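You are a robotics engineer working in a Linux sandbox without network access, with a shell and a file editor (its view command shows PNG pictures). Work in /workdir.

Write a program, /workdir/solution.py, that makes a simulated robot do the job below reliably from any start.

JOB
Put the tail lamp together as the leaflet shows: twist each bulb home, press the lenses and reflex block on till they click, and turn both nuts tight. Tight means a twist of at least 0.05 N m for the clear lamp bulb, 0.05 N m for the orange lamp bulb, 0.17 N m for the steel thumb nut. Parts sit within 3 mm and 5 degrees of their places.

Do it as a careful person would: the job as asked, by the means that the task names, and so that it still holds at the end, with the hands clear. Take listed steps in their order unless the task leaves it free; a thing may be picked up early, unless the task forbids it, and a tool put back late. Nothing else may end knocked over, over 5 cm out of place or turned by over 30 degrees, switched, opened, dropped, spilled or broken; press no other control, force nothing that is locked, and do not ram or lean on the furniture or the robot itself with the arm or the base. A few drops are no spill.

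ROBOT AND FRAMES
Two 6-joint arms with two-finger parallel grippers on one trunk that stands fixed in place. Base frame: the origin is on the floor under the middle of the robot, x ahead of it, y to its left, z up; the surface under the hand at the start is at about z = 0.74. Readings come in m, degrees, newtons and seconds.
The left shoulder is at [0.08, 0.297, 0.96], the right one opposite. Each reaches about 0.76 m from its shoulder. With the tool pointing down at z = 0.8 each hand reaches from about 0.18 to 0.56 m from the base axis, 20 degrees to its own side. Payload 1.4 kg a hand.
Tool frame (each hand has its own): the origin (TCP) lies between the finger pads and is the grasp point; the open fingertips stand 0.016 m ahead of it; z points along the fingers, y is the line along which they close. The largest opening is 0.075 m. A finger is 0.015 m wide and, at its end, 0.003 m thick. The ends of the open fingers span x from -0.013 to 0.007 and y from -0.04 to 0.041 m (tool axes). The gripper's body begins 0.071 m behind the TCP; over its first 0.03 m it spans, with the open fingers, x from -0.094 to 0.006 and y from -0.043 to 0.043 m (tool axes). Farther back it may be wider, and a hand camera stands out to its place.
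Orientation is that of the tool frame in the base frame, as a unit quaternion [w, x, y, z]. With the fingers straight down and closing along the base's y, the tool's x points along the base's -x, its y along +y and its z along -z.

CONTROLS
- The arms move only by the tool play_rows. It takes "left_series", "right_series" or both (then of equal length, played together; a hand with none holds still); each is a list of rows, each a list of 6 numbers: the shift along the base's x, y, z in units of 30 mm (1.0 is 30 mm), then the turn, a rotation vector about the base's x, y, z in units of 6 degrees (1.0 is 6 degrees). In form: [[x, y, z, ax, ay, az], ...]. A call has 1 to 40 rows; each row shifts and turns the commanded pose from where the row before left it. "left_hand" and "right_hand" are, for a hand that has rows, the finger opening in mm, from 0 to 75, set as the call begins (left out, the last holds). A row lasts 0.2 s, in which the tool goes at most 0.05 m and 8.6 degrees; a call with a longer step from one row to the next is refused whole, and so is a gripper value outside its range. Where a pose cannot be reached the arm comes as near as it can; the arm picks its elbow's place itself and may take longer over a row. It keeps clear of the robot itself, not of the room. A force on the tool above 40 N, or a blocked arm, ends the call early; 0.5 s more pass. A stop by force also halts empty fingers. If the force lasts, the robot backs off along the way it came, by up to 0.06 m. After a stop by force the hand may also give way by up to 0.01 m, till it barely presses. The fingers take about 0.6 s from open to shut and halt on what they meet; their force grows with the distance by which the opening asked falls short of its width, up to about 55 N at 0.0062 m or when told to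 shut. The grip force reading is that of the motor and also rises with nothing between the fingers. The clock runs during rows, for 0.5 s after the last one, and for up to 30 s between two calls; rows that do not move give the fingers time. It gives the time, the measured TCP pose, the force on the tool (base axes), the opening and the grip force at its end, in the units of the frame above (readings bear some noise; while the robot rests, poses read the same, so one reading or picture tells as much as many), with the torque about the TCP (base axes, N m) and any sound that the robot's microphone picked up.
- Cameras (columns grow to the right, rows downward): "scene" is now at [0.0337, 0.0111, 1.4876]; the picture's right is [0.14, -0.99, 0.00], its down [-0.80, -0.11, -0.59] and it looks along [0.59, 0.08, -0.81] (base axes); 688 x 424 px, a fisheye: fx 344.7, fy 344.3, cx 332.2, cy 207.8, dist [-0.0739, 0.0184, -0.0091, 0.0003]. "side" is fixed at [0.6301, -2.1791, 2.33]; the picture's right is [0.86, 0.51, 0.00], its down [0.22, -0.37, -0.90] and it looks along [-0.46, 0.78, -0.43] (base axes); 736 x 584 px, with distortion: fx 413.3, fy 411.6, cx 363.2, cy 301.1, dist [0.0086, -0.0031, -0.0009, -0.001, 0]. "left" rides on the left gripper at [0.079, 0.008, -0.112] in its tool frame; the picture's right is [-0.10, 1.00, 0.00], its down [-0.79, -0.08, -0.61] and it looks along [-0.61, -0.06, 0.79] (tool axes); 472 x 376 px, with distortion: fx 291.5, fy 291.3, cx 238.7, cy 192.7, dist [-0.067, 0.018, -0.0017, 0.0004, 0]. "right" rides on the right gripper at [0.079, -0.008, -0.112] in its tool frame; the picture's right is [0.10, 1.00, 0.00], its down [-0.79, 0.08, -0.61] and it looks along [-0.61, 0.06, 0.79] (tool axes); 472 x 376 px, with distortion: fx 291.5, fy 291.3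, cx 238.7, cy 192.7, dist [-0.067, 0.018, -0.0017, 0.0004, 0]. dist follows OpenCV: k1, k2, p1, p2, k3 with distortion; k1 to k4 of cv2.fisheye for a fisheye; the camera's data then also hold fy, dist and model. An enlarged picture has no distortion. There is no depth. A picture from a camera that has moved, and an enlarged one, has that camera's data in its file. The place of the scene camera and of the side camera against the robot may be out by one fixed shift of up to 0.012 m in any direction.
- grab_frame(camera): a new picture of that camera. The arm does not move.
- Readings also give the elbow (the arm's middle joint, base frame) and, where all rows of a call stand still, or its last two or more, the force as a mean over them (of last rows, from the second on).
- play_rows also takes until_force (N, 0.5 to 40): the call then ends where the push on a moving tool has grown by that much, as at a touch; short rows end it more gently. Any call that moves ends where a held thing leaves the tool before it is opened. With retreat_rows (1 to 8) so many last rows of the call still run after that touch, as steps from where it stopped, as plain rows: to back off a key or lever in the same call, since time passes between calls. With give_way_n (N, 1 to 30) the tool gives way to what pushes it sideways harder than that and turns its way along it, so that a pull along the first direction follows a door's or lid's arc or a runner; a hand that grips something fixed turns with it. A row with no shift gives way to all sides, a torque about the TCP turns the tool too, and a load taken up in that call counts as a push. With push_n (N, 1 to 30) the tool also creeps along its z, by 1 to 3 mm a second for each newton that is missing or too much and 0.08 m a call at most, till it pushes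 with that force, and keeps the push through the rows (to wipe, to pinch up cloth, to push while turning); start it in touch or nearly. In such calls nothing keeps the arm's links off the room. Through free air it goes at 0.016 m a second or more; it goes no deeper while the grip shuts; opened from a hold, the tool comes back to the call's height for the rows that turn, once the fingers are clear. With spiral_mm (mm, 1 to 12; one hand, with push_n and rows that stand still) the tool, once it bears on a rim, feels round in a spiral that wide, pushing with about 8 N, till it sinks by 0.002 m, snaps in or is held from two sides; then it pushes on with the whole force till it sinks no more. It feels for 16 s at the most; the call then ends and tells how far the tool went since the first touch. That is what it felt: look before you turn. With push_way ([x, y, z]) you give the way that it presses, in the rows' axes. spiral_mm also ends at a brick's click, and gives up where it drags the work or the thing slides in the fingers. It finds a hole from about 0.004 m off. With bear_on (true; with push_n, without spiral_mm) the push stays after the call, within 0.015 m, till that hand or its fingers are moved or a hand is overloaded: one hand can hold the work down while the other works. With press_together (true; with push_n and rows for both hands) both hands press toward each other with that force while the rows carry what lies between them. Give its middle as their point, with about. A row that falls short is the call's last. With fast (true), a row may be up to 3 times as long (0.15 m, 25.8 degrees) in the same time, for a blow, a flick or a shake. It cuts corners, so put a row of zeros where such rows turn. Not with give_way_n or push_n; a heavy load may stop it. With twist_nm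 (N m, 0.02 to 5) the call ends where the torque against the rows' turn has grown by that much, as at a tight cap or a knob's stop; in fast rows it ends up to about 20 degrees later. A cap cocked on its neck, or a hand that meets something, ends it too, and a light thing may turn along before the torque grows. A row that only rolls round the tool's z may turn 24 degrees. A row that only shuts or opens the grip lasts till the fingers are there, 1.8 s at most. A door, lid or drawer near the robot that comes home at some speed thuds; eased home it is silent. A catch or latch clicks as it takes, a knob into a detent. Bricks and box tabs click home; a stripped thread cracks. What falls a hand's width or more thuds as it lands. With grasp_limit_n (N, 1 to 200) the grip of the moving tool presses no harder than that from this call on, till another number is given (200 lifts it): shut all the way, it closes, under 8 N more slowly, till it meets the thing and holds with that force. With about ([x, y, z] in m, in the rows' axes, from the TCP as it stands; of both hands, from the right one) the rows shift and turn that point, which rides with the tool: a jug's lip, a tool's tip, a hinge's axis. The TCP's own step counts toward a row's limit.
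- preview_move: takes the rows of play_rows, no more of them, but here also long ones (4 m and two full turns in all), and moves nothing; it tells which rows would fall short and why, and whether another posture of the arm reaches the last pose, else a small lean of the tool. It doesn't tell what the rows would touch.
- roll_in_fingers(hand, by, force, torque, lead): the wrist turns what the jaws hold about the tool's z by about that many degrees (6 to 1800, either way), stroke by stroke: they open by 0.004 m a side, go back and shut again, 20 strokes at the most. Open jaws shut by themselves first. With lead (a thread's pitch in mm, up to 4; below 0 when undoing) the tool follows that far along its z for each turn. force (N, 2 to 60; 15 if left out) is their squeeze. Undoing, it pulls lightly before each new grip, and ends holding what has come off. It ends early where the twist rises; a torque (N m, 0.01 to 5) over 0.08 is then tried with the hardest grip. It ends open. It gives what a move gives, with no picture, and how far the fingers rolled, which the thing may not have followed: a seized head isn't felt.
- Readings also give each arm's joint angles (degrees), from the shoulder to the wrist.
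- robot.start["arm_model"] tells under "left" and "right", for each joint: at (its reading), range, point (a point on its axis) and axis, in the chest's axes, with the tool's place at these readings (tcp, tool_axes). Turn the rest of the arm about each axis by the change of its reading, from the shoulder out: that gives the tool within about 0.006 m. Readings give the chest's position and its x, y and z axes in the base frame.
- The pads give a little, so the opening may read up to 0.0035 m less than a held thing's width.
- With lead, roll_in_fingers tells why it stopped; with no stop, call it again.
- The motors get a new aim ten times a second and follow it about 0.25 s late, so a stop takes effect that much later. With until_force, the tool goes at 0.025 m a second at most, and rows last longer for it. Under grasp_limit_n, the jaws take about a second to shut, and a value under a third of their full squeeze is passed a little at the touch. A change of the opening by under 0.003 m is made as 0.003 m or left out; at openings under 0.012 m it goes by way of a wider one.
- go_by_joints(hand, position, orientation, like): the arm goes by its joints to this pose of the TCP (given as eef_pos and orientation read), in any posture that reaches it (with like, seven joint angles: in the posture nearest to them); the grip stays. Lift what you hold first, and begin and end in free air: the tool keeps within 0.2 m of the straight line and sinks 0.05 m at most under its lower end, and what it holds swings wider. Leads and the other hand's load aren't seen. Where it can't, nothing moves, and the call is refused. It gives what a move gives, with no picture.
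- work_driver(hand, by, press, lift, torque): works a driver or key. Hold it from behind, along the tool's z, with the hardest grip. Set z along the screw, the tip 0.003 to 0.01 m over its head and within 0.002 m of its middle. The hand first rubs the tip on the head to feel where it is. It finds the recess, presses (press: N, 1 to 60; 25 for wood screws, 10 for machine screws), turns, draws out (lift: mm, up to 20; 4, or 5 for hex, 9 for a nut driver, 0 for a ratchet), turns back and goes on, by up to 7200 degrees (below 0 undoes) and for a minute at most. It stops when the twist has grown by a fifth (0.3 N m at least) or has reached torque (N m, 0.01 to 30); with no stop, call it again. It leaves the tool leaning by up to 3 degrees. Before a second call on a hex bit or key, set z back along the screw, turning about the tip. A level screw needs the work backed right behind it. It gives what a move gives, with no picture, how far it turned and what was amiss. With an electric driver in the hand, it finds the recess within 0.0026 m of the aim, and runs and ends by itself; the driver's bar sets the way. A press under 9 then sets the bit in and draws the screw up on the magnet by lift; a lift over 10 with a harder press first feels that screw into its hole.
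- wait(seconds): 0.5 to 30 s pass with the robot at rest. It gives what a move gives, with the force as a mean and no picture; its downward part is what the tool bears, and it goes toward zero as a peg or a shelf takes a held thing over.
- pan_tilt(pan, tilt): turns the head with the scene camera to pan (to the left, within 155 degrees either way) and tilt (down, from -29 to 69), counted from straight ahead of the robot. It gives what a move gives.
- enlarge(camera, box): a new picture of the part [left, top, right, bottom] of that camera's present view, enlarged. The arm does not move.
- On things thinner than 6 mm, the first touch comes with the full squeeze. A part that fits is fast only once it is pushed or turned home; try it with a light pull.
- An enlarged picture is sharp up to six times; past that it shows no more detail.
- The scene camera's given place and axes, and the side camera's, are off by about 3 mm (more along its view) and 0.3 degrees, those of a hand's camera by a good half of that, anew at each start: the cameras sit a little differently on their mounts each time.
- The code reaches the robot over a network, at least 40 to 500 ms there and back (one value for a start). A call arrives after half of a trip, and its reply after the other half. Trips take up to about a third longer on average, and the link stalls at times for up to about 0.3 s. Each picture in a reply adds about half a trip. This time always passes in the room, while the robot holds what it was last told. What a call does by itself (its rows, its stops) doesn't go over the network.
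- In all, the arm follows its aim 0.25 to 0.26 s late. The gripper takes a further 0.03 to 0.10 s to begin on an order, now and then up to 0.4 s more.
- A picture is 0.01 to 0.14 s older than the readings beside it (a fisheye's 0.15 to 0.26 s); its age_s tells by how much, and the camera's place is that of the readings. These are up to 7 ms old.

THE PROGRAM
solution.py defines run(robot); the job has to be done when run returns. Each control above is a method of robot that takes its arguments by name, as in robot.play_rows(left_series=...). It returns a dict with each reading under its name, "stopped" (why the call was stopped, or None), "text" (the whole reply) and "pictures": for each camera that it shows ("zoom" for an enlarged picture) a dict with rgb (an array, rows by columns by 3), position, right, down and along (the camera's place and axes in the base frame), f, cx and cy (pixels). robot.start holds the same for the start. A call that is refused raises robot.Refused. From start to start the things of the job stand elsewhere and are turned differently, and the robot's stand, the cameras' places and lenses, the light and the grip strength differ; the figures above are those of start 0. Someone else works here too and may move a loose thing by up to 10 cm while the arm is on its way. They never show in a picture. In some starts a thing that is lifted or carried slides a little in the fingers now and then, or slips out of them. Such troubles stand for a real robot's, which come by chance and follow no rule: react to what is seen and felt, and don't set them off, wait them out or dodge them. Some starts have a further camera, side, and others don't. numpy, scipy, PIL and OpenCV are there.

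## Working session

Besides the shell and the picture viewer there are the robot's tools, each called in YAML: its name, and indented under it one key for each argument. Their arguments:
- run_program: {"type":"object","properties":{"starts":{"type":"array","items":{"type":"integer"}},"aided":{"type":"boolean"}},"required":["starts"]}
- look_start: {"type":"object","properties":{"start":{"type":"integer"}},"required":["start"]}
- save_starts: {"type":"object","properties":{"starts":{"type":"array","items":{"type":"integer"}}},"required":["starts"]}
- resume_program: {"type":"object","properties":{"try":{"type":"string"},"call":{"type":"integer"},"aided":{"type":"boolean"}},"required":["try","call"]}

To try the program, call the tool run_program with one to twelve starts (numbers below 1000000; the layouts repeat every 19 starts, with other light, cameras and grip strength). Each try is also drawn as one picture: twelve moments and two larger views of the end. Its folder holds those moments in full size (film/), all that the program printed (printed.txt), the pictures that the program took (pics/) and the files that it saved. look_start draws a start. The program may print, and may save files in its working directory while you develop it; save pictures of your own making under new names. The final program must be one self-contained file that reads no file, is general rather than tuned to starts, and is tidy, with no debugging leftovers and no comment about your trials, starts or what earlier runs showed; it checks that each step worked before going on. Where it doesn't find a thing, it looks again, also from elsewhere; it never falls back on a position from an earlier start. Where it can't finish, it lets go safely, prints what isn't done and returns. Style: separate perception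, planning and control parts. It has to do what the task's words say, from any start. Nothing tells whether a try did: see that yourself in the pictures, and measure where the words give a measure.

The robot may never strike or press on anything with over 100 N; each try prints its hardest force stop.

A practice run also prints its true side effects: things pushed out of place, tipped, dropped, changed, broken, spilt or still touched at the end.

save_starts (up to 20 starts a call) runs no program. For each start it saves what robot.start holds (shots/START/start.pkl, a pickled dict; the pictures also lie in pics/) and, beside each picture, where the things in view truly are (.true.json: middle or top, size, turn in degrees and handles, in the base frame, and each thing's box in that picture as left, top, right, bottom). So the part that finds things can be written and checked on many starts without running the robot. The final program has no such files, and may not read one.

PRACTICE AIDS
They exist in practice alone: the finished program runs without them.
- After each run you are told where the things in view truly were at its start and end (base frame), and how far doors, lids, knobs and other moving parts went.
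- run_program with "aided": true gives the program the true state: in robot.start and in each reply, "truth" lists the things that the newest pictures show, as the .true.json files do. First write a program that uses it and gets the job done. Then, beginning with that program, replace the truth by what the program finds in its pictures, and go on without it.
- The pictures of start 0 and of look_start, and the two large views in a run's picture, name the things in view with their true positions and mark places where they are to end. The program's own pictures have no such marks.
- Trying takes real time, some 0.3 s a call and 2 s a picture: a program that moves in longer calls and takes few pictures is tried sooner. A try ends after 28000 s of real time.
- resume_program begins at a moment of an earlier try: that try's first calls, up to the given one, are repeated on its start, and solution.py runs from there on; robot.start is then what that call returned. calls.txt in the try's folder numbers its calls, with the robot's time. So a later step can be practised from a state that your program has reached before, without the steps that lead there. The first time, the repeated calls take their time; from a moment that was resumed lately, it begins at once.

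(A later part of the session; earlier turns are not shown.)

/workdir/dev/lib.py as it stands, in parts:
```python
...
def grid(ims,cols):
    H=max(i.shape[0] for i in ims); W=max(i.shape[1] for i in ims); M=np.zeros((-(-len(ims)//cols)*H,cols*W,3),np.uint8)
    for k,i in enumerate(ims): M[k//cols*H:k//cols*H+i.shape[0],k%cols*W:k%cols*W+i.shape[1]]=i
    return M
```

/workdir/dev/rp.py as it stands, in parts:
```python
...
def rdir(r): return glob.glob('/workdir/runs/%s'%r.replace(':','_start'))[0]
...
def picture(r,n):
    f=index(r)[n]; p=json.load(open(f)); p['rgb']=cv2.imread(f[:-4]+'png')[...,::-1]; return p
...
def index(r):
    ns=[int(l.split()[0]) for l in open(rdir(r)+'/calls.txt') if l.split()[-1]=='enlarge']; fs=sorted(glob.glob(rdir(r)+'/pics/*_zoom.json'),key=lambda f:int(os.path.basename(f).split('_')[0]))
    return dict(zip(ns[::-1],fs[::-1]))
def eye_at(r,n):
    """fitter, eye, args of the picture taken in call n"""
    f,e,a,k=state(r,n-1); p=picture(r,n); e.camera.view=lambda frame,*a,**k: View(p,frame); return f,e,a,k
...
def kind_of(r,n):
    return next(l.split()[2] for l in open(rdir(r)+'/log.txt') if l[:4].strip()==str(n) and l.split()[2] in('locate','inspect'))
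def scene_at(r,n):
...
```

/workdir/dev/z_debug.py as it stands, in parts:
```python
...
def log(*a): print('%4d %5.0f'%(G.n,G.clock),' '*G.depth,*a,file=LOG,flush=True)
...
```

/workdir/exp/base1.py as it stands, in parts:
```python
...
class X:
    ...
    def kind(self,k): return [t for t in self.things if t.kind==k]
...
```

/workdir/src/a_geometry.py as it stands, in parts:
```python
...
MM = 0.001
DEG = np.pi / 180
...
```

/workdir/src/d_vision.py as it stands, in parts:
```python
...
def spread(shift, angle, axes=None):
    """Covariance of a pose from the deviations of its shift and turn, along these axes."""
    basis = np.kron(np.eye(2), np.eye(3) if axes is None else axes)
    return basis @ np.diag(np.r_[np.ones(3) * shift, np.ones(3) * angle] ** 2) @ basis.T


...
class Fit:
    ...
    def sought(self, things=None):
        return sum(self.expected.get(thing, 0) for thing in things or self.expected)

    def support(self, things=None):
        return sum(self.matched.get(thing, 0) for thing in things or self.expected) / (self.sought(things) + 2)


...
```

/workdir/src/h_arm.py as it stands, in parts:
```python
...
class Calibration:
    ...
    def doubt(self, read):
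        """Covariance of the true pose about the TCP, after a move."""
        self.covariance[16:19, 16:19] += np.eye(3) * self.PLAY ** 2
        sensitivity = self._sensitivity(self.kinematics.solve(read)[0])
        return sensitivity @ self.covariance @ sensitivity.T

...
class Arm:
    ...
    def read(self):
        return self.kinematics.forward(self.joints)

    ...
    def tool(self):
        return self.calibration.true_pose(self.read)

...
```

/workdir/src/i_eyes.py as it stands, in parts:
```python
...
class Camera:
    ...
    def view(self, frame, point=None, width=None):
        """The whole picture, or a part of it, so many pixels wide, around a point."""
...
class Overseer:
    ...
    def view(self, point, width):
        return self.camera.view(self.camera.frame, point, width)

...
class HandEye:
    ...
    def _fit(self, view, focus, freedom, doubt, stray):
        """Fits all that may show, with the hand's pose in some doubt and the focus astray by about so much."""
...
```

View /workdir/view/a.png

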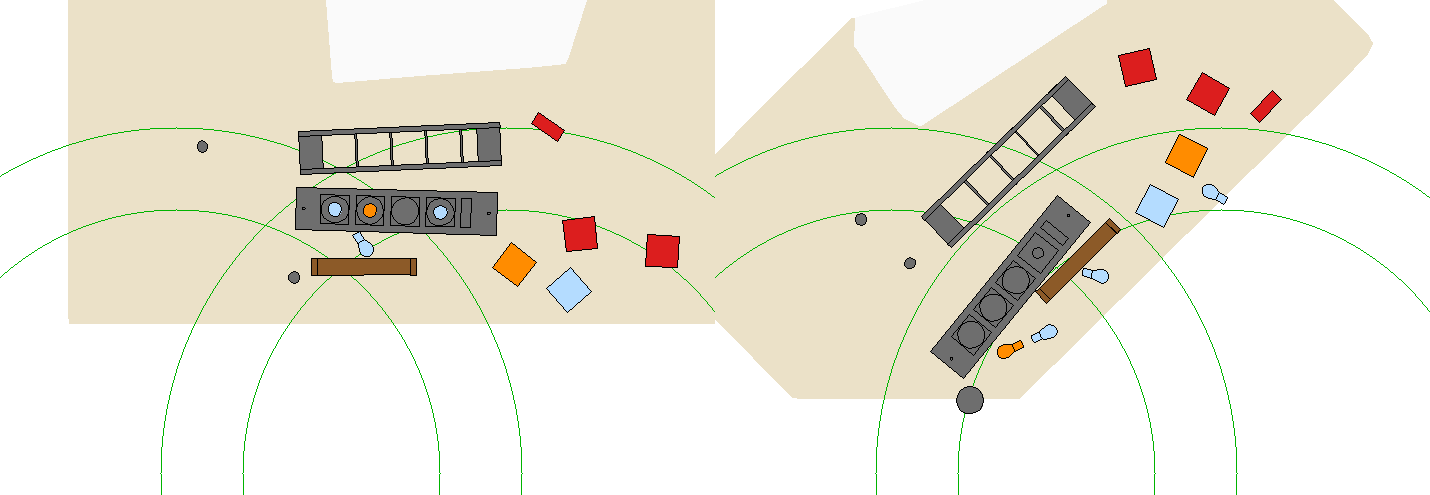

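```bash
cd /workdir; grep -H -E "slipped|does not sit|thud|FORGET" runs/02[6-9]*/log.txt runs/03*/log.txt | sed -E 's/runs\///; s/_start/:/; s/\/log.txt//; s/ +/ /g' | cut -c1-110 | head -60; cat src/e_survey.py | sed -n 95,232p
```

```text
026:24: 138 188 FORGET orange bulb [464.5 241.3 751.4]
026:24: 156 220 MISHAP the nut slipped out of the fingers
026:24: 169 229 FORGET grey nut [524.1 300.8 747.8]
026:24: 169 229 FORGET grey nut [609.8 302.1 747.8]
028:19: 724 1103 FORGET grey nut [521.4 297.4 747.8]
028:19: 760 1161 MISHAP the lens does not sit in the fingers as it should
028:19: 775 1187 FORGET orange lens [600. 300. 768.9]
028:21: 193 306 FORGET red lens [ 611.1 -424.6 768.9]
029:21: 63 118 MISHAP the BACK lens does not sit as it should
029:36: 236 464 FORGET grey nut [770.2 253.5 747.8]
029:36: 255 498 FORGET grey nut [756.5 252. 747.8]
029:36: 274 530 FORGET grey nut [756.3 252.3 747.8]
029:36: 295 565 FORGET grey nut [759.3 254.3 747.8]
029:36: 316 599 FORGET grey nut [757.7 253.1 747.8]
029:36: 328 614 FORGET grey reflector [605.6 212.6 751.3]
029:36: 337 634 FORGET grey nut [757.2 252.4 747.8]
029:36: 354 665 FORGET grey nut [752.7 253.8 747.8]
030:32: 41 87 FORGET clear bulb [693.1 53.9 751.4]
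030:32: 60 118 FORGET clear bulb [684.6 64.3 751.4]
030:32: 79 149 FORGET clear bulb [675.3 76.5 751.4]
030:32: 96 179 FORGET clear bulb [666.2 87.6 751.4]
030:36: 40 85 FORGET grey nut [770.3 253.5 747.8]
030:36: 61 116 FORGET grey nut [745.8 255.1 747.8]
030:36: 80 145 FORGET grey nut [719.5 256.6 747.8]
030:36: 99 174 FORGET grey nut [696.8 255.8 747.8]
030:51: 52 93 FORGET clear bulb [689.9 56.4 751.4]
030:51: 72 124 FORGET clear bulb [689.2 75.9 751.4]
030:51: 99 161 FORGET clear bulb [664.4 87.1 751.4]
030:51: 108 169 FORGET grey reflector [544.3 220. 751.3]
030:51: 122 194 FORGET clear bulb [647.5 126.3 751.4]
030:55: 47 103 FORGET grey nut [782.7 252.2 747.8]
030:55: 72 144 FORGET grey nut [779.1 270.5 747.8]
030:55: 81 152 FORGET grey reflector [617.9 212. 751.3]
030:55: 97 184 FORGET grey nut [778.2 258.9 747.8]
030:55: 122 226 FORGET grey nut [778.9 266. 747.8]
031:42: 302 440 FORGET clear lens [ 415.1 -310.3 768.9]
031:46: 55 102 FORGET clear bulb [507.8 139.1 751.4]
031:46:1147 1863 FORGET grey nut [700.5 239.1 748. ]
031:46:1154 1883 FORGET grey nut [772. 213.8 748. ]
031:54: 282 459 FORGET clear bulb [483.5 -54.5 767.9]
031:70: 395 615 FORGET clear bulb [693.8 52.5 751.4]
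031:74:1060 1519 FORGET grey nut [780.3 254.5 748. ]
032:77: 715 1278 FORGET grey nut [465.5 229.9 748. ]
032:77: 734 1309 MISHAP the nut does not sit in the fingers as it should
032:77: 735 1311 MISHAP the nut slipped out of the fingers
032:77: 748 1322 FORGET grey nut [539.4 223.5 748. ]
032:78: 74 111 FORGET red lens [ 505.3 -394.4 768.9]
032:81: 353 636 FORGET clear bulb [681.5 319.1 751.4]
032:82:1024 1935 FORGET grey nut [728.4 259.8 748. ]
033:86: 94 165 FORGET orange bulb [299.1 89.1 751.4]
033:90: 65 131 FORGET grey reflector [412.8 323.9 751.3]
033:91: 305 419 FORGET clear bulb [ 358.1 -333.6 751.4]
033:91: 514 766 FORGET clear lens [ 432.9 -537.6 768.9]

    def edges(self):
        """For each direction of the normal, how sure an edge is at or next to each pixel."""
        mixed = self.smooth @ OPPONENTS.T
        level = cv2.blur(mixed[..., 0], (15, 15)) + 30
        across, down = (cv2.Sobel(mixed, cv2.CV_32F, *order, scale=1 / 8) for order in ((1, 0), (0, 1)))
        xx, xy, yy = (np.einsum("ijk,ijk->ij", a, b) for a, b in ((across, across), (across, down), (down, down)))
        strength = np.hypot(xx - yy, 2 * xy) + 1e-9
        sure = strength / (strength + (1.5 * PLAIN_EDGE * level) ** 2)
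        angles = np.arange(self.DIRECTIONS, dtype=np.float32) * 2 * np.pi / self.DIRECTIONS
        layers = (sure * ramp(((xx - yy) * np.cos(a) + 2 * xy * np.sin(a)) / strength, 0.4, 0.85) for a in angles)
        return [cv2.GaussianBlur(cv2.dilate(layer, disc(1)), (0, 0), 1.0) for layer in layers]


class Finder:
    """Looks for things in a chart, on the table and outside of what the known things cover."""

    BORDER = 300

    def __init__(self, chart, table, leaflet, known):
        self.chart, self.known = chart, list(known)
        self.area = chart.region(table) > (0 if leaflet is None else cv2.dilate(chart.region(leaflet), disc(3)))

    def edges(self):
        return [np.pad(layer, self.BORDER) for layer in self.chart.edges]

    def find(self, kind, colour, hints=()):
        """The likeliest such thing and how sure it is (0 to 1); hints are further poses to try."""
        thing = Thing(kind, SHAPES[kind], np.eye(4), colour=colour)
        free = self.area & (cv2.dilate(self.chart.silhouette(self.known), disc(2)) == 0)
        tints = {name: np.pad(self.chart.tints[name] * free, self.BORDER) for name in {colour, "brass"}}
        guesses = [self._match(thing.at(frame), tints, reach)
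                   for frame, reach in self._proposals(thing, self.chart.tints[colour] * free)]
        frames = [frame for _, frame in sorted(guesses, key=lambda guess: -guess[0])[:5]]
        found = [(other, self.confirm([other])) for other in map(thing.at, [*frames, *hints])]
        return max(found, key=lambda pair: pair[1], default=(thing, 0.0))

    def _proposals(self, thing, tint):
        """Poses near the blobs of the right colour and size, and how many pixels to search around each."""
        small = cv2.resize(tint.astype(np.float32), None, fx=0.25, fy=0.25, interpolation=cv2.INTER_AREA)
        length, width = np.ptp(thing.shape.corners, axis=0)[:2] / MM / 4
        for tilt, headings in LIES[thing.kind]:
            turns = [turn(EZ * angle * DEG) @ turn(EY * tilt * DEG) for angle in headings]
            height = carry(resting(thing.shape, turns[0]), thing.shape.middle)[2] - TABLE
            if length > 3 * width:
                peaks = [(*self._peaks(small, self._stencil(thing.shape, rotation), 1)[0], rotation)
                         for rotation in turns]
                peaks = sorted(peaks, key=lambda peak: -peak[0])[:10]
            else:
                stencil = np.pad(disc(np.sqrt(length * width) / 2), 4)
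                peaks = [(*peak, rotation) for peak in self._peaks(small, stencil, 5) for rotation in turns]
            for score, pixel, rotation in peaks:
                if score > 0.12:
                    yield resting(thing.shape, rotation, self.chart.on_table(pixel * 4 + 1.5, height)), \
                        int(14 + height / MM)

    @staticmethod
    def _stencil(shape, rotation):
        half = int(shape.radius / MM / 4) + 4
        stencil = np.zeros((2 * half + 1,) * 2, np.uint8)
        for solid in shape.solids:
            pixels = half - ((solid.corners - shape.middle) @ rotation.T)[:, 1::-1] / MM / 4
            cv2.fillConvexPoly(stencil, cv2.convexHull(pixels.round().astype(np.int32)), 1)
        return stencil

    @staticmethod
    def _peaks(tint, stencil, count):
        """Where a colour best fills a stencil and leaves its surroundings free."""
        around = cv2.dilate(stencil, disc(4)) - cv2.dilate(stencil, disc(1))
        scores = cv2.filter2D(tint, -1, stencil / stencil.sum() - 0.8 * around / around.sum(),
                              borderType=cv2.BORDER_CONSTANT)
        peaks = []
        for _ in range(count):
            _, score, _, pixel = cv2.minMaxLoc(scores)
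            peaks.append((score, np.array(pixel)))
            cv2.circle(scores, pixel, len(stencil) // 2 - 1, -1, -1)
        return peaks

    @staticmethod
    def _colour_spots(thing):
        """Points within a thing, by the colour that they should have."""
        spots = {}
        for index, solid in enumerate(thing.shape.solids):
            corners = solid.corners[::len(solid.corners) // 12 + 1]
            points = np.vstack([solid.middle + share * (corners - solid.middle) for share in (0.4, 0.8)])
            name = "brass" if (thing.kind, index) == ("bulb", 0) else thing.colour
            spots[name] = np.vstack([*spots.get(name, []), carry(thing.frame, points)])
        return spots

    def _gather(self, layers, pixels, weights, reach):
        """The weighted mean of these layers at these pixels, for each common shift within reach."""
        total = np.zeros((2 * reach + 1,) * 2, np.float32)
        corners = (np.round(pixels).astype(int) + self.BORDER - reach).clip(0, self.chart.size + self.BORDER)
        for layer, (u, v), weight in zip(layers, corners.tolist(), weights):
            total += layer[v:v + 2 * reach + 1, u:u + 2 * reach + 1] * weight
        return total / max(sum(weights), 1)

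    def _match(self, thing, tints, reach):
        """The best score of a thing shifted within reach, and its pose there."""
        outline = Outline(self.chart, [thing], spacing=max(thing.shape.radius / MM / 12, 4))
        ways = np.round(np.arctan2(*outline.normals.T[::-1]) / np.pi * Chart.DIRECTIONS).astype(int)
        score = self._gather([self.edges[way % Chart.DIRECTIONS] for way in ways],
                             self.chart.project(outline.points)[0], outline.weights.tolist(), reach)
        spots = self._colour_spots(thing)
        for name, points in spots.items():
            score += 0.4 / len(spots) * self._gather(itertools.repeat(tints[name]), self.chart.project(points)[0],
                                                     [1] * len(points), reach)
        _, best, _, step = cv2.minMaxLoc(score)
        place = self.chart.on_table(self.chart.project(thing.middle)[0] + step - reach, thing.middle[2] - TABLE)
        return best, shifted(thing.frame, np.r_[place - thing.middle[:2], 0])

    def confirm(self, group):
        """Fits a group of things closely, and tells how sure it is that they are there."""
        first = group[0]
        ray = np.r_[unit(first.middle - self.chart.eye), 0, 0, 0]
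        nearer = Leeway(group, first.middle, np.outer(ray, ray) * (10 * MM) ** 2)
        doubt = max(first.doubt, 2 * MM)
        slide = sliding(group, doubt, 2 * doubt / first.shape.radius)
        screens = [thing for thing in [CHEST, *self.known] if thing not in group]
        fit = align(self.chart, group, screens, [slide, nearer])
        if fit.support() > SURE:
            slide.apply()
        return fit.support() * (min(self.colour_share(first) / 0.45, 1) if len(group) == 1 else 1)

    def colour_share(self, thing):
        """How much of a thing has the right colour and is neither behind nor over another known thing."""
        others = [other for other in self.known if other is not thing and (other.kind, thing.kind) != ("rack", "bulb")]
        shares = []
        for name, points in self._colour_spots(thing).items():
            u, v = np.clip(np.round(self.chart.project(points)[0]).astype(int), 0, self.chart.size - 1).T
            free, below = self.area[v, u], points * [1, 1, 0] + EZ * (TABLE + 2 * MM)
            for other in others:
                free &= ~(other.hides(self.chart.eye, points, 0) | other.hides(thing.middle + EZ, below, 0))
            in_view = max(np.mean(~CHEST.hides(self.chart.eye, points, 0)), 0.4)
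            shares.append(np.mean(self.chart.tints[name][v, u] * free) / in_view)
        return min(shares)
```

```bash
cd /workdir; cat > /tmp/nb.py <<'E'
exec(open('/workdir/dev/rp.py').read())
import re
for r in sys.argv[1:]:
    L=open(rdir(r)+'/log.txt').read().split('\n'); out=[]; allv=[]
    for a,b in zip(L,L[1:]):
        if re.search('PICK|PRESS|TWIST',a) and 'locate' in b and 'FAIL' not in b:
            n=int(b.split()[0]); f,e,aa,k=eye_at(r,n); A=e.arm
            fit,_=e._fit(e.view(),aa[0],None,2*A.calibration.doubt(A.read)+spread(1.2*MM,.12*DEG),0)
            for t in f.bench.parts:
                if t is not aa[0] and fit.sought([t])>20:
                    allv.append(fit.support([t]))
                    if fit.support([t])<0.45: out.append('%d %s %.2f n%d d%d'%(n,t.kind[:3],fit.support([t]),fit.sought([t]),1e3*np.linalg.norm((t.middle-A.tool[:3,3])[:2])))
    print(r,len(allv),' | '.join(out),flush=True)
E
(python /tmp/nb.py 033:92 033:91 032:78 031:42 > /tmp/a.txt & python /tmp/nb.py 032:76 032:77 033:88 033:90 > /tmp/b.txt; wait); cat /tmp/a.txt /tmp/b.txt
```

```text
033:92 4 33 len 0.05 n99 d128
033:91 48 
032:78 60 
031:42 51 
032:76 61 
032:77 63 
033:88 58 
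033:90 38 
```

```bash
cd /workdir; cat > /tmp/sl.py <<'E'
import glob,re,numpy as np
tot=0
for d in sorted(glob.glob('runs/02[6-9]*')+glob.glob('runs/03*')):
    out=[];k=0
    try: L=open(d+'/log.txt')
    except: continue
    for l in L:
        if 'PICK' in l: k=0; tot+=1
        m=re.search(r'inspect (\w+) x(\d) sup (\S+) \[(.*?)\] \[(.*?)\]',l)
        if m:
            k+=1; a=np.array(m[4].split(),float); b=np.array(m[5].split(),float)
            if np.linalg.norm(a)>2.3 or np.linalg.norm(b)>3.5 or 'FAIL' in l: out.append('%s %s#%d %s (%s)(%s)%s'%(l.split()[0],m[1][:3],k,m[3][1:],' '.join('%.0f'%x for x in a),' '.join('%.0f'%x for x in b),'F'*('FAIL' in l)))
    if out: print(d[5:].replace('_start',':'),' | '.join(out))
print(tot)
E
python /tmp/sl.py; dev/lg 028:19 745 775 | cut -c1-150; dev/lg 026:24 148 157 | cut -c1-150
```

```text
026:21 197 bul#11 .76 (2 -0 -2)(0 7 -0) | 211 bul#12 .81 (-2 0 2)(-0 -6 0) | 253 bul#15 .76 (1 -0 -2)(0 4 -0) | 267 bul#16 .83 (-1 0 1)(-0 -5 0)
026:24 42 nut#1 .80 (2 0 -2)(0 -2 -0) | 155 nut#1 .66 (-0 0 0)(-1 -4 1)
028:19 404 len#2 .93 (2 -0 3)(0 -2 0) | 461 len#2 .87 (1 -0 2)(0 0 -0) | 466 len#3 .74 (-2 -0 -0)(0 -5 -0) | 477 len#4 .66 (4 0 -0)(-0 5 0) | 620 len#4 .84 (2 0 4)(-0 -1 0) | 753 len#3 .68 (7 -1 -16)(-0 30 -1) | 760 len#4 .45 (0 0 0)(0 0 0)F
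028:20 164 len#4 .71 (3 1 -5)(0 2 0) | 170 len#5 .70 (-1 -0 2)(-0 -0 0) | 208 len#2 .92 (5 0 5)(0 -0 0) | 278 blo#4 .77 (-3 -0 5)(0 19 0)
028:24 138 len#6 .56 (-1 0 2)(-0 -8 0) | 142 len#7 .67 (1 -0 -2)(-0 8 0) | 155 len#8 .58 (-2 0 1)(-0 -10 0) | 159 len#9 .60 (2 -0 -2)(0 10 -0) | 172 len#10 .55 (5 3 13)(0 11 0) | 337 blo#2 .85 (0 -0 -1)(-0 -4 0) | 352 blo#4 .77 (1 0 1)(-0 12 0)
031:41 248 bul#1 .89 (-2 0 4)(1 1 0) | 264 bul#3 .92 (2 0 -2)(0 -1 0) | 812 nut#1 .94 (2 -0 -2)(-0 -0 0)
031:42 371 bul#1 .90 (-1 0 2)(0 -0 0)
031:46 100 ref#1 .92 (-3 0 -2)(-0 -0 0)
031:52 179 bul#1 .86 (-0 0 2)(-0 -4 -0)
032:77 734 nut#1 .36 (0 0 0)(0 0 0)F
032:81 461 len#4 .86 (2 -0 1)(-0 -2 -0)
032:83 88 ref#2 .87 (-0 0 4)(-0 -2 0)
033:88 190 bul#1 .78 (-1 1 0)(-4 -6 -3) | 436 bul#2 .82 (2 -0 1)(0 -0 -0)
033:90 350 bul#1 .97 (-2 -0 1)(1 -0 1)
033:94 190 bul#1 .65 (-0 -1 0)(4 -1 3) | 240 bul#2 .94 (2 -0 1)(0 4 0) | 661 rim#2 .98 (-0 0 11)(2 -3 0)
444
746 locate l plate x1 sup 0.96/0.97 n84 [0. -1.1 0.4] [-0.2 -0.1 -0.] slide [-0.3 0.2 0. -0.1] 
748 locate l plate x1 sup 0.95/0.91 n87 [-1. -4.8 1.7] [-0.2 0. -0.5] slide [-0.7 -0.1 0. 0.1] 
750 locate l plate x1 sup 0.95/0.95 n86 [0.3 -0.8 0.6] [-0.2 -0. -0.2] slide [-0.3 -0.1 0. 0.1] 
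750 close_in -> [6.6 -14.5 11.3] [-2.7 -1.4 -1.1]
752 locate l plate x1 sup 0.95/0.95 n90 [-0.4 -2. 0.1] [-0.4 -0.2 -0.1] slide [0.4 0.8 0. 0.1] 
753 inspect lens x2 sup 0.68 [7.3 -1.1 -15.9] [-0.2 30.5 -1.3] op 57.5 T[-45.4 2.1 85.] tilt 26 est[-48.9 1.7 85.3] 
753 _STIR left
754 push [-0.3 0.3 -2.1] [-0.7 -0.2 -0.2] [7.6, 2.5, 1.6]
755 push [-0.4 -0.4 -2.3] [-1.9 -2.5 0.1] [-2.2, -2.3, 1.4]
756 push [0.6 -0.6 -2.5] [0.5 -0.9 -0.4] [6.8, 2.6, 0.6]
757 push [0.8 0.8 -2.8] [-1.6 4.1 -15.8] [-9.0, -6.3, 1.4]
758 push [-0. -0. -2.] [-4.1 1.9 -10.1] [-8.7, -3.4, 2.1]
759 locate l plate x1 sup 0.92/0.92 n104 [-2.2 -0.8 0.4] [0.1 -0. -0.1] slide [0.7 0.2 0. 0.] 
760 inspect lens x2 sup 0.45 [0. 0. 0.] [0. 0. 0.] op 57.5 T[-50.2 -0.4 57.] tilt 1 est[-48.5 -7. 59.7] FAIL
760 MISHAP the lens does not sit in the fingers as it should
761 PUT_DOWN left
762 !! ['left hand out of reach, approached as far as the arm can: row 6 (row 6: joint 4 at its end (1 is at the shoulder); short by 0.014 m and 3.0 d
762 MISHAP a pose is out of reach
762 PUT_DOWN left
775 FORGET orange lens [600. 300. 768.9]
775 take_stock calls 8 missing [] head [36.4 0.4 1477.5] real 1186 cpu 64
775 PICK left orange lens [612.9 296.4 768.9] lean 25 > 25 TURN lens cost 8.7 q [0.3 61.1 55.8 40. -8.5 18.7]
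148 locate l nut x1 sup 0.80/0.92 n58 [0.2 -0.4 1.1] [-0.1 -0.2 -0.] slide [-0.1 -0.3 0. -0.2] 
150 locate l nut x1 sup 0.79/0.94 n58 [0.1 -0.5 -0.] [0. 0. -0.] slide [-0.1 -0.1 0. 0.] 
152 locate l nut x1 sup 0.81/0.94 n59 [0.3 0.5 -0.5] [-0.1 -0. 0.1] slide [0. 0.1 0. 0.1] 
152 close_in -> [2.6 0.3 1.4] [0.2 -0.4 0.1]
155 inspect nut x2 sup 0.66 [-0.2 0.2 0.] [-1.1 -3.5 0.6] op 20.5 T[-169.6 99.3 44.] tilt 1 est[-168.6 98.7 43.3] 
155 INSERT left left nut
156 !! stopped in row 9 (left hand): the held thing left the tool; the comman []
156 MISHAP the nut slipped out of the fingers
```

```bash
cd /workdir; cat dev/ed.py; dev/lg 026:24 156 185 'PICK|inspect|FORGET|MISHAP'; sed -n 1,94p src/e_survey.py
```

```text
import glob
def sub(f,a,b,n=1):
    f=glob.glob('/workdir/src/%s*'%f)[0] if len(f)==1 else f
    s=open(f).read(); assert a in s,(f,a); open(f,'w').write(s.replace(a,b,n))
def span(f,a,b,new):
    f=glob.glob('/workdir/src/%s*'%f)[0] if len(f)==1 else f
    s=open(f).read(); i=s.index(a); j=s.index(b,i+1) if b else len(s); open(f,'w').write(s[:i]+new+s[j:])
156 MISHAP the nut slipped out of the fingers
169 FORGET grey nut [524.1 300.8 747.8]
169 FORGET grey nut [609.8 302.1 747.8]
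169 PICK left grey nut [580.3 321.4 747.8] lean 25 > 25 left nut cost 3.9 q [-1.3 61.2 65.4 38.5 19.5 -49.2]
181 MISHAP the fingers missed the nut
# =============================================================================
# Perception: finding things on the table
# =============================================================================

# Kind and colour of all there is to find, the plainest first.
INVENTORY = ([("plate", "grey"), ("rim", "grey"), ("lens", "red"), ("lens", "red"), ("lens", "orange"),
              ("block", "red"), ("lens", "clear")] + [("reflector", "grey")] * 4
             + [("rack", "wood"), ("bulb", "orange")] + [("bulb", "clear")] * 3 + [("nut", "grey")] * 2)

# How each kind can lie: its tilt about its y axis, and the headings to try, in degrees.
LIES = {"plate": [(0, range(0, 360, 3))], "rim": [(0, range(0, 360, 3))], "rack": [(0, range(0, 180, 4))],
        "lens": [(0, range(0, 90, 6))], "block": [(0, range(0, 180, 8))],
        "reflector": [(0, [0])], "bulb": [(BULB_TILT, range(0, 360, 12))], "nut": [(0, [0])]}

SURE = 0.52      # the score from which on a thing counts as seen


def ramp(values, low, high):
    return np.clip((values - low) / (high - low), 0, 1)


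def disc(radius):
    return cv2.getStructuringElement(cv2.MORPH_ELLIPSE, (2 * int(radius) + 1,) * 2)


class Chart(View):
    """Pictures from one eye, joined into a view straight down on which a pixel is a millimetre of table."""

    DIRECTIONS = 8

    def __init__(self, views, low, high):
        eye, axes = views[0].eye, np.array([-EY, -EX, -EZ]).T
        size = tuple(np.round(np.subtract(high, low) / MM).astype(int)[::-1])
        focal, centre = (eye[2] - TABLE) / MM, ((high - eye[:2]) / MM)[::-1]
        total = np.zeros((*size[::-1], 4), np.float32)
        for view in views:
            to_chart, to_view = (np.array([[f, 0, c[0]], [0, f, c[1]], [0, 0, 1]])
                                 for f, c in ((focal, centre), (view.focal, view.centre)))
            weight = np.outer(*(ramp(np.minimum(np.arange(n), np.arange(n)[::-1]), 0, 40) for n in view.size[::-1]))
            weight = weight * (view.focal / focal) ** 4
            total += cv2.warpPerspective(np.dstack([view.rgb * weight[..., None], weight]).astype(np.float32),
                                         to_chart @ axes.T @ view.frame[:3, :3] @ np.linalg.inv(to_view), size)
        super().__init__({"rgb": total[..., :3] / (total[..., 3:] + 1e-12), "f": focal, "cx": centre[0],
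                          "cy": centre[1]}, pose(eye, axes))
        self.tints = self._tints()

    def _tints(self):
        """How well each pixel has each colour, judged against the table's own."""
        logs = np.log(cv2.GaussianBlur(self.rgb, (0, 0), 1.2) + 6)
        red, blue, light = logs[..., 0] - logs[..., 1], logs[..., 2] - logs[..., 1], logs[..., 1]
        tan = ((red - blue > 0.12) & (red > -0.06) & (red < 0.25) & (light > np.log(80)))[::5, ::5]
        red, blue, light = (layer - (np.median(layer[::5, ::5][tan]) if tan.any() else 0)
                            for layer in (red, blue, light))
        grey = ramp(blue - red, 0.05, 0.14) * (red < 0.03) * (light > -2.6)
        return {"table": (np.abs(red) < 0.05) & (np.abs(blue) < 0.07) & (light > -0.9), "grey": grey,
                "clear": grey * ramp(light, -0.8, -0.5), "pale": grey * (light > -0.25),
                "red": ramp(red, 0.2, 0.4) * (blue > -0.22 * red),
                "orange": ramp(red, 0.2, 0.33) * (blue < -0.22 * red),
                "brass": ramp(-blue, 0.15, 0.4) * ramp(red + 0.3 * blue, 0.1, 0.0) * ramp(red, 0.4, 0.3),
                "wood": ramp(red - blue, 0.08, 0.18) * ramp(red - blue, 0.9, 0.6) * (blue < -0.03)}

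    def on_table(self, pixels, height=0.0):
        """The places at some height over the table that these pixels show."""
        scale = (self.eye[2] - TABLE - height) / self.focal
        return self.eye[:2] + (self.centre - pixels)[..., ::-1] * scale

    def silhouette(self, things):
        mask = np.zeros(self.size[::-1], np.uint8)
        for thing in things:
            for solid in thing.shape.solids:
                pixels = self.project(carry(thing.frame, solid.corners))[0]
                cv2.fillConvexPoly(mask, cv2.convexHull(pixels.clip(-9999, 9999).round().astype(np.int32)), 1)
        return mask

    def region(self, outline):
        """Mask of an outline on the table."""
        pixels = self.project(np.column_stack([outline, np.full(len(outline), TABLE)]))[0]
        return cv2.fillPoly(np.zeros(self.size[::-1], np.uint8), [pixels.round().astype(np.int32)], 1)

    def _largest_outline(self, mask):
        outlines = cv2.findContours(mask, cv2.RETR_EXTERNAL, cv2.CHAIN_APPROX_SIMPLE)[0]
        return self.on_table(cv2.convexHull(max(outlines, key=cv2.contourArea))[:, 0]) if outlines else None

    def table_outline(self):
        return self._largest_outline(cv2.morphologyEx(self.tints["table"].astype(np.uint8), cv2.MORPH_OPEN, disc(4)))

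    def leaflet_outline(self, table):
        """The part of the table that the leaflet covers: a pale patch wider than any part."""
        pale = self.region(table) & (self.tints["pale"] > 0.5)
        pale = cv2.morphologyEx(cv2.morphologyEx(pale, cv2.MORPH_CLOSE, disc(3)), cv2.MORPH_OPEN, disc(4))
        covered = self.region(table) & ~cv2.morphologyEx(self.tints["table"].astype(np.uint8), cv2.MORPH_OPEN, disc(3))
        core = cv2.distanceTransform(covered, cv2.DIST_L2, 3) > 55
        near = cv2.distanceTransform((~(core & (pale > 0))).astype(np.uint8), cv2.DIST_L2, 3) < 85
        return self._largest_outline(pale & near)
```

```bash
cd /workdir; cat > /tmp/v.py <<'E'
exec(open('/workdir/dev/rp.py').read())
r='026:24'; ks=[k for k in sorted(index(r)) if 169<k<182]; print(ks)
cv2.imwrite('view/a.png',grid([np.ascontiguousarray(picture(r,k)['rgb'][...,::-1]) for k in (ks[0],ks[-1])],2))
E
python /tmp/v.py
```

```text
[171, 173, 175, 177, 179]
```

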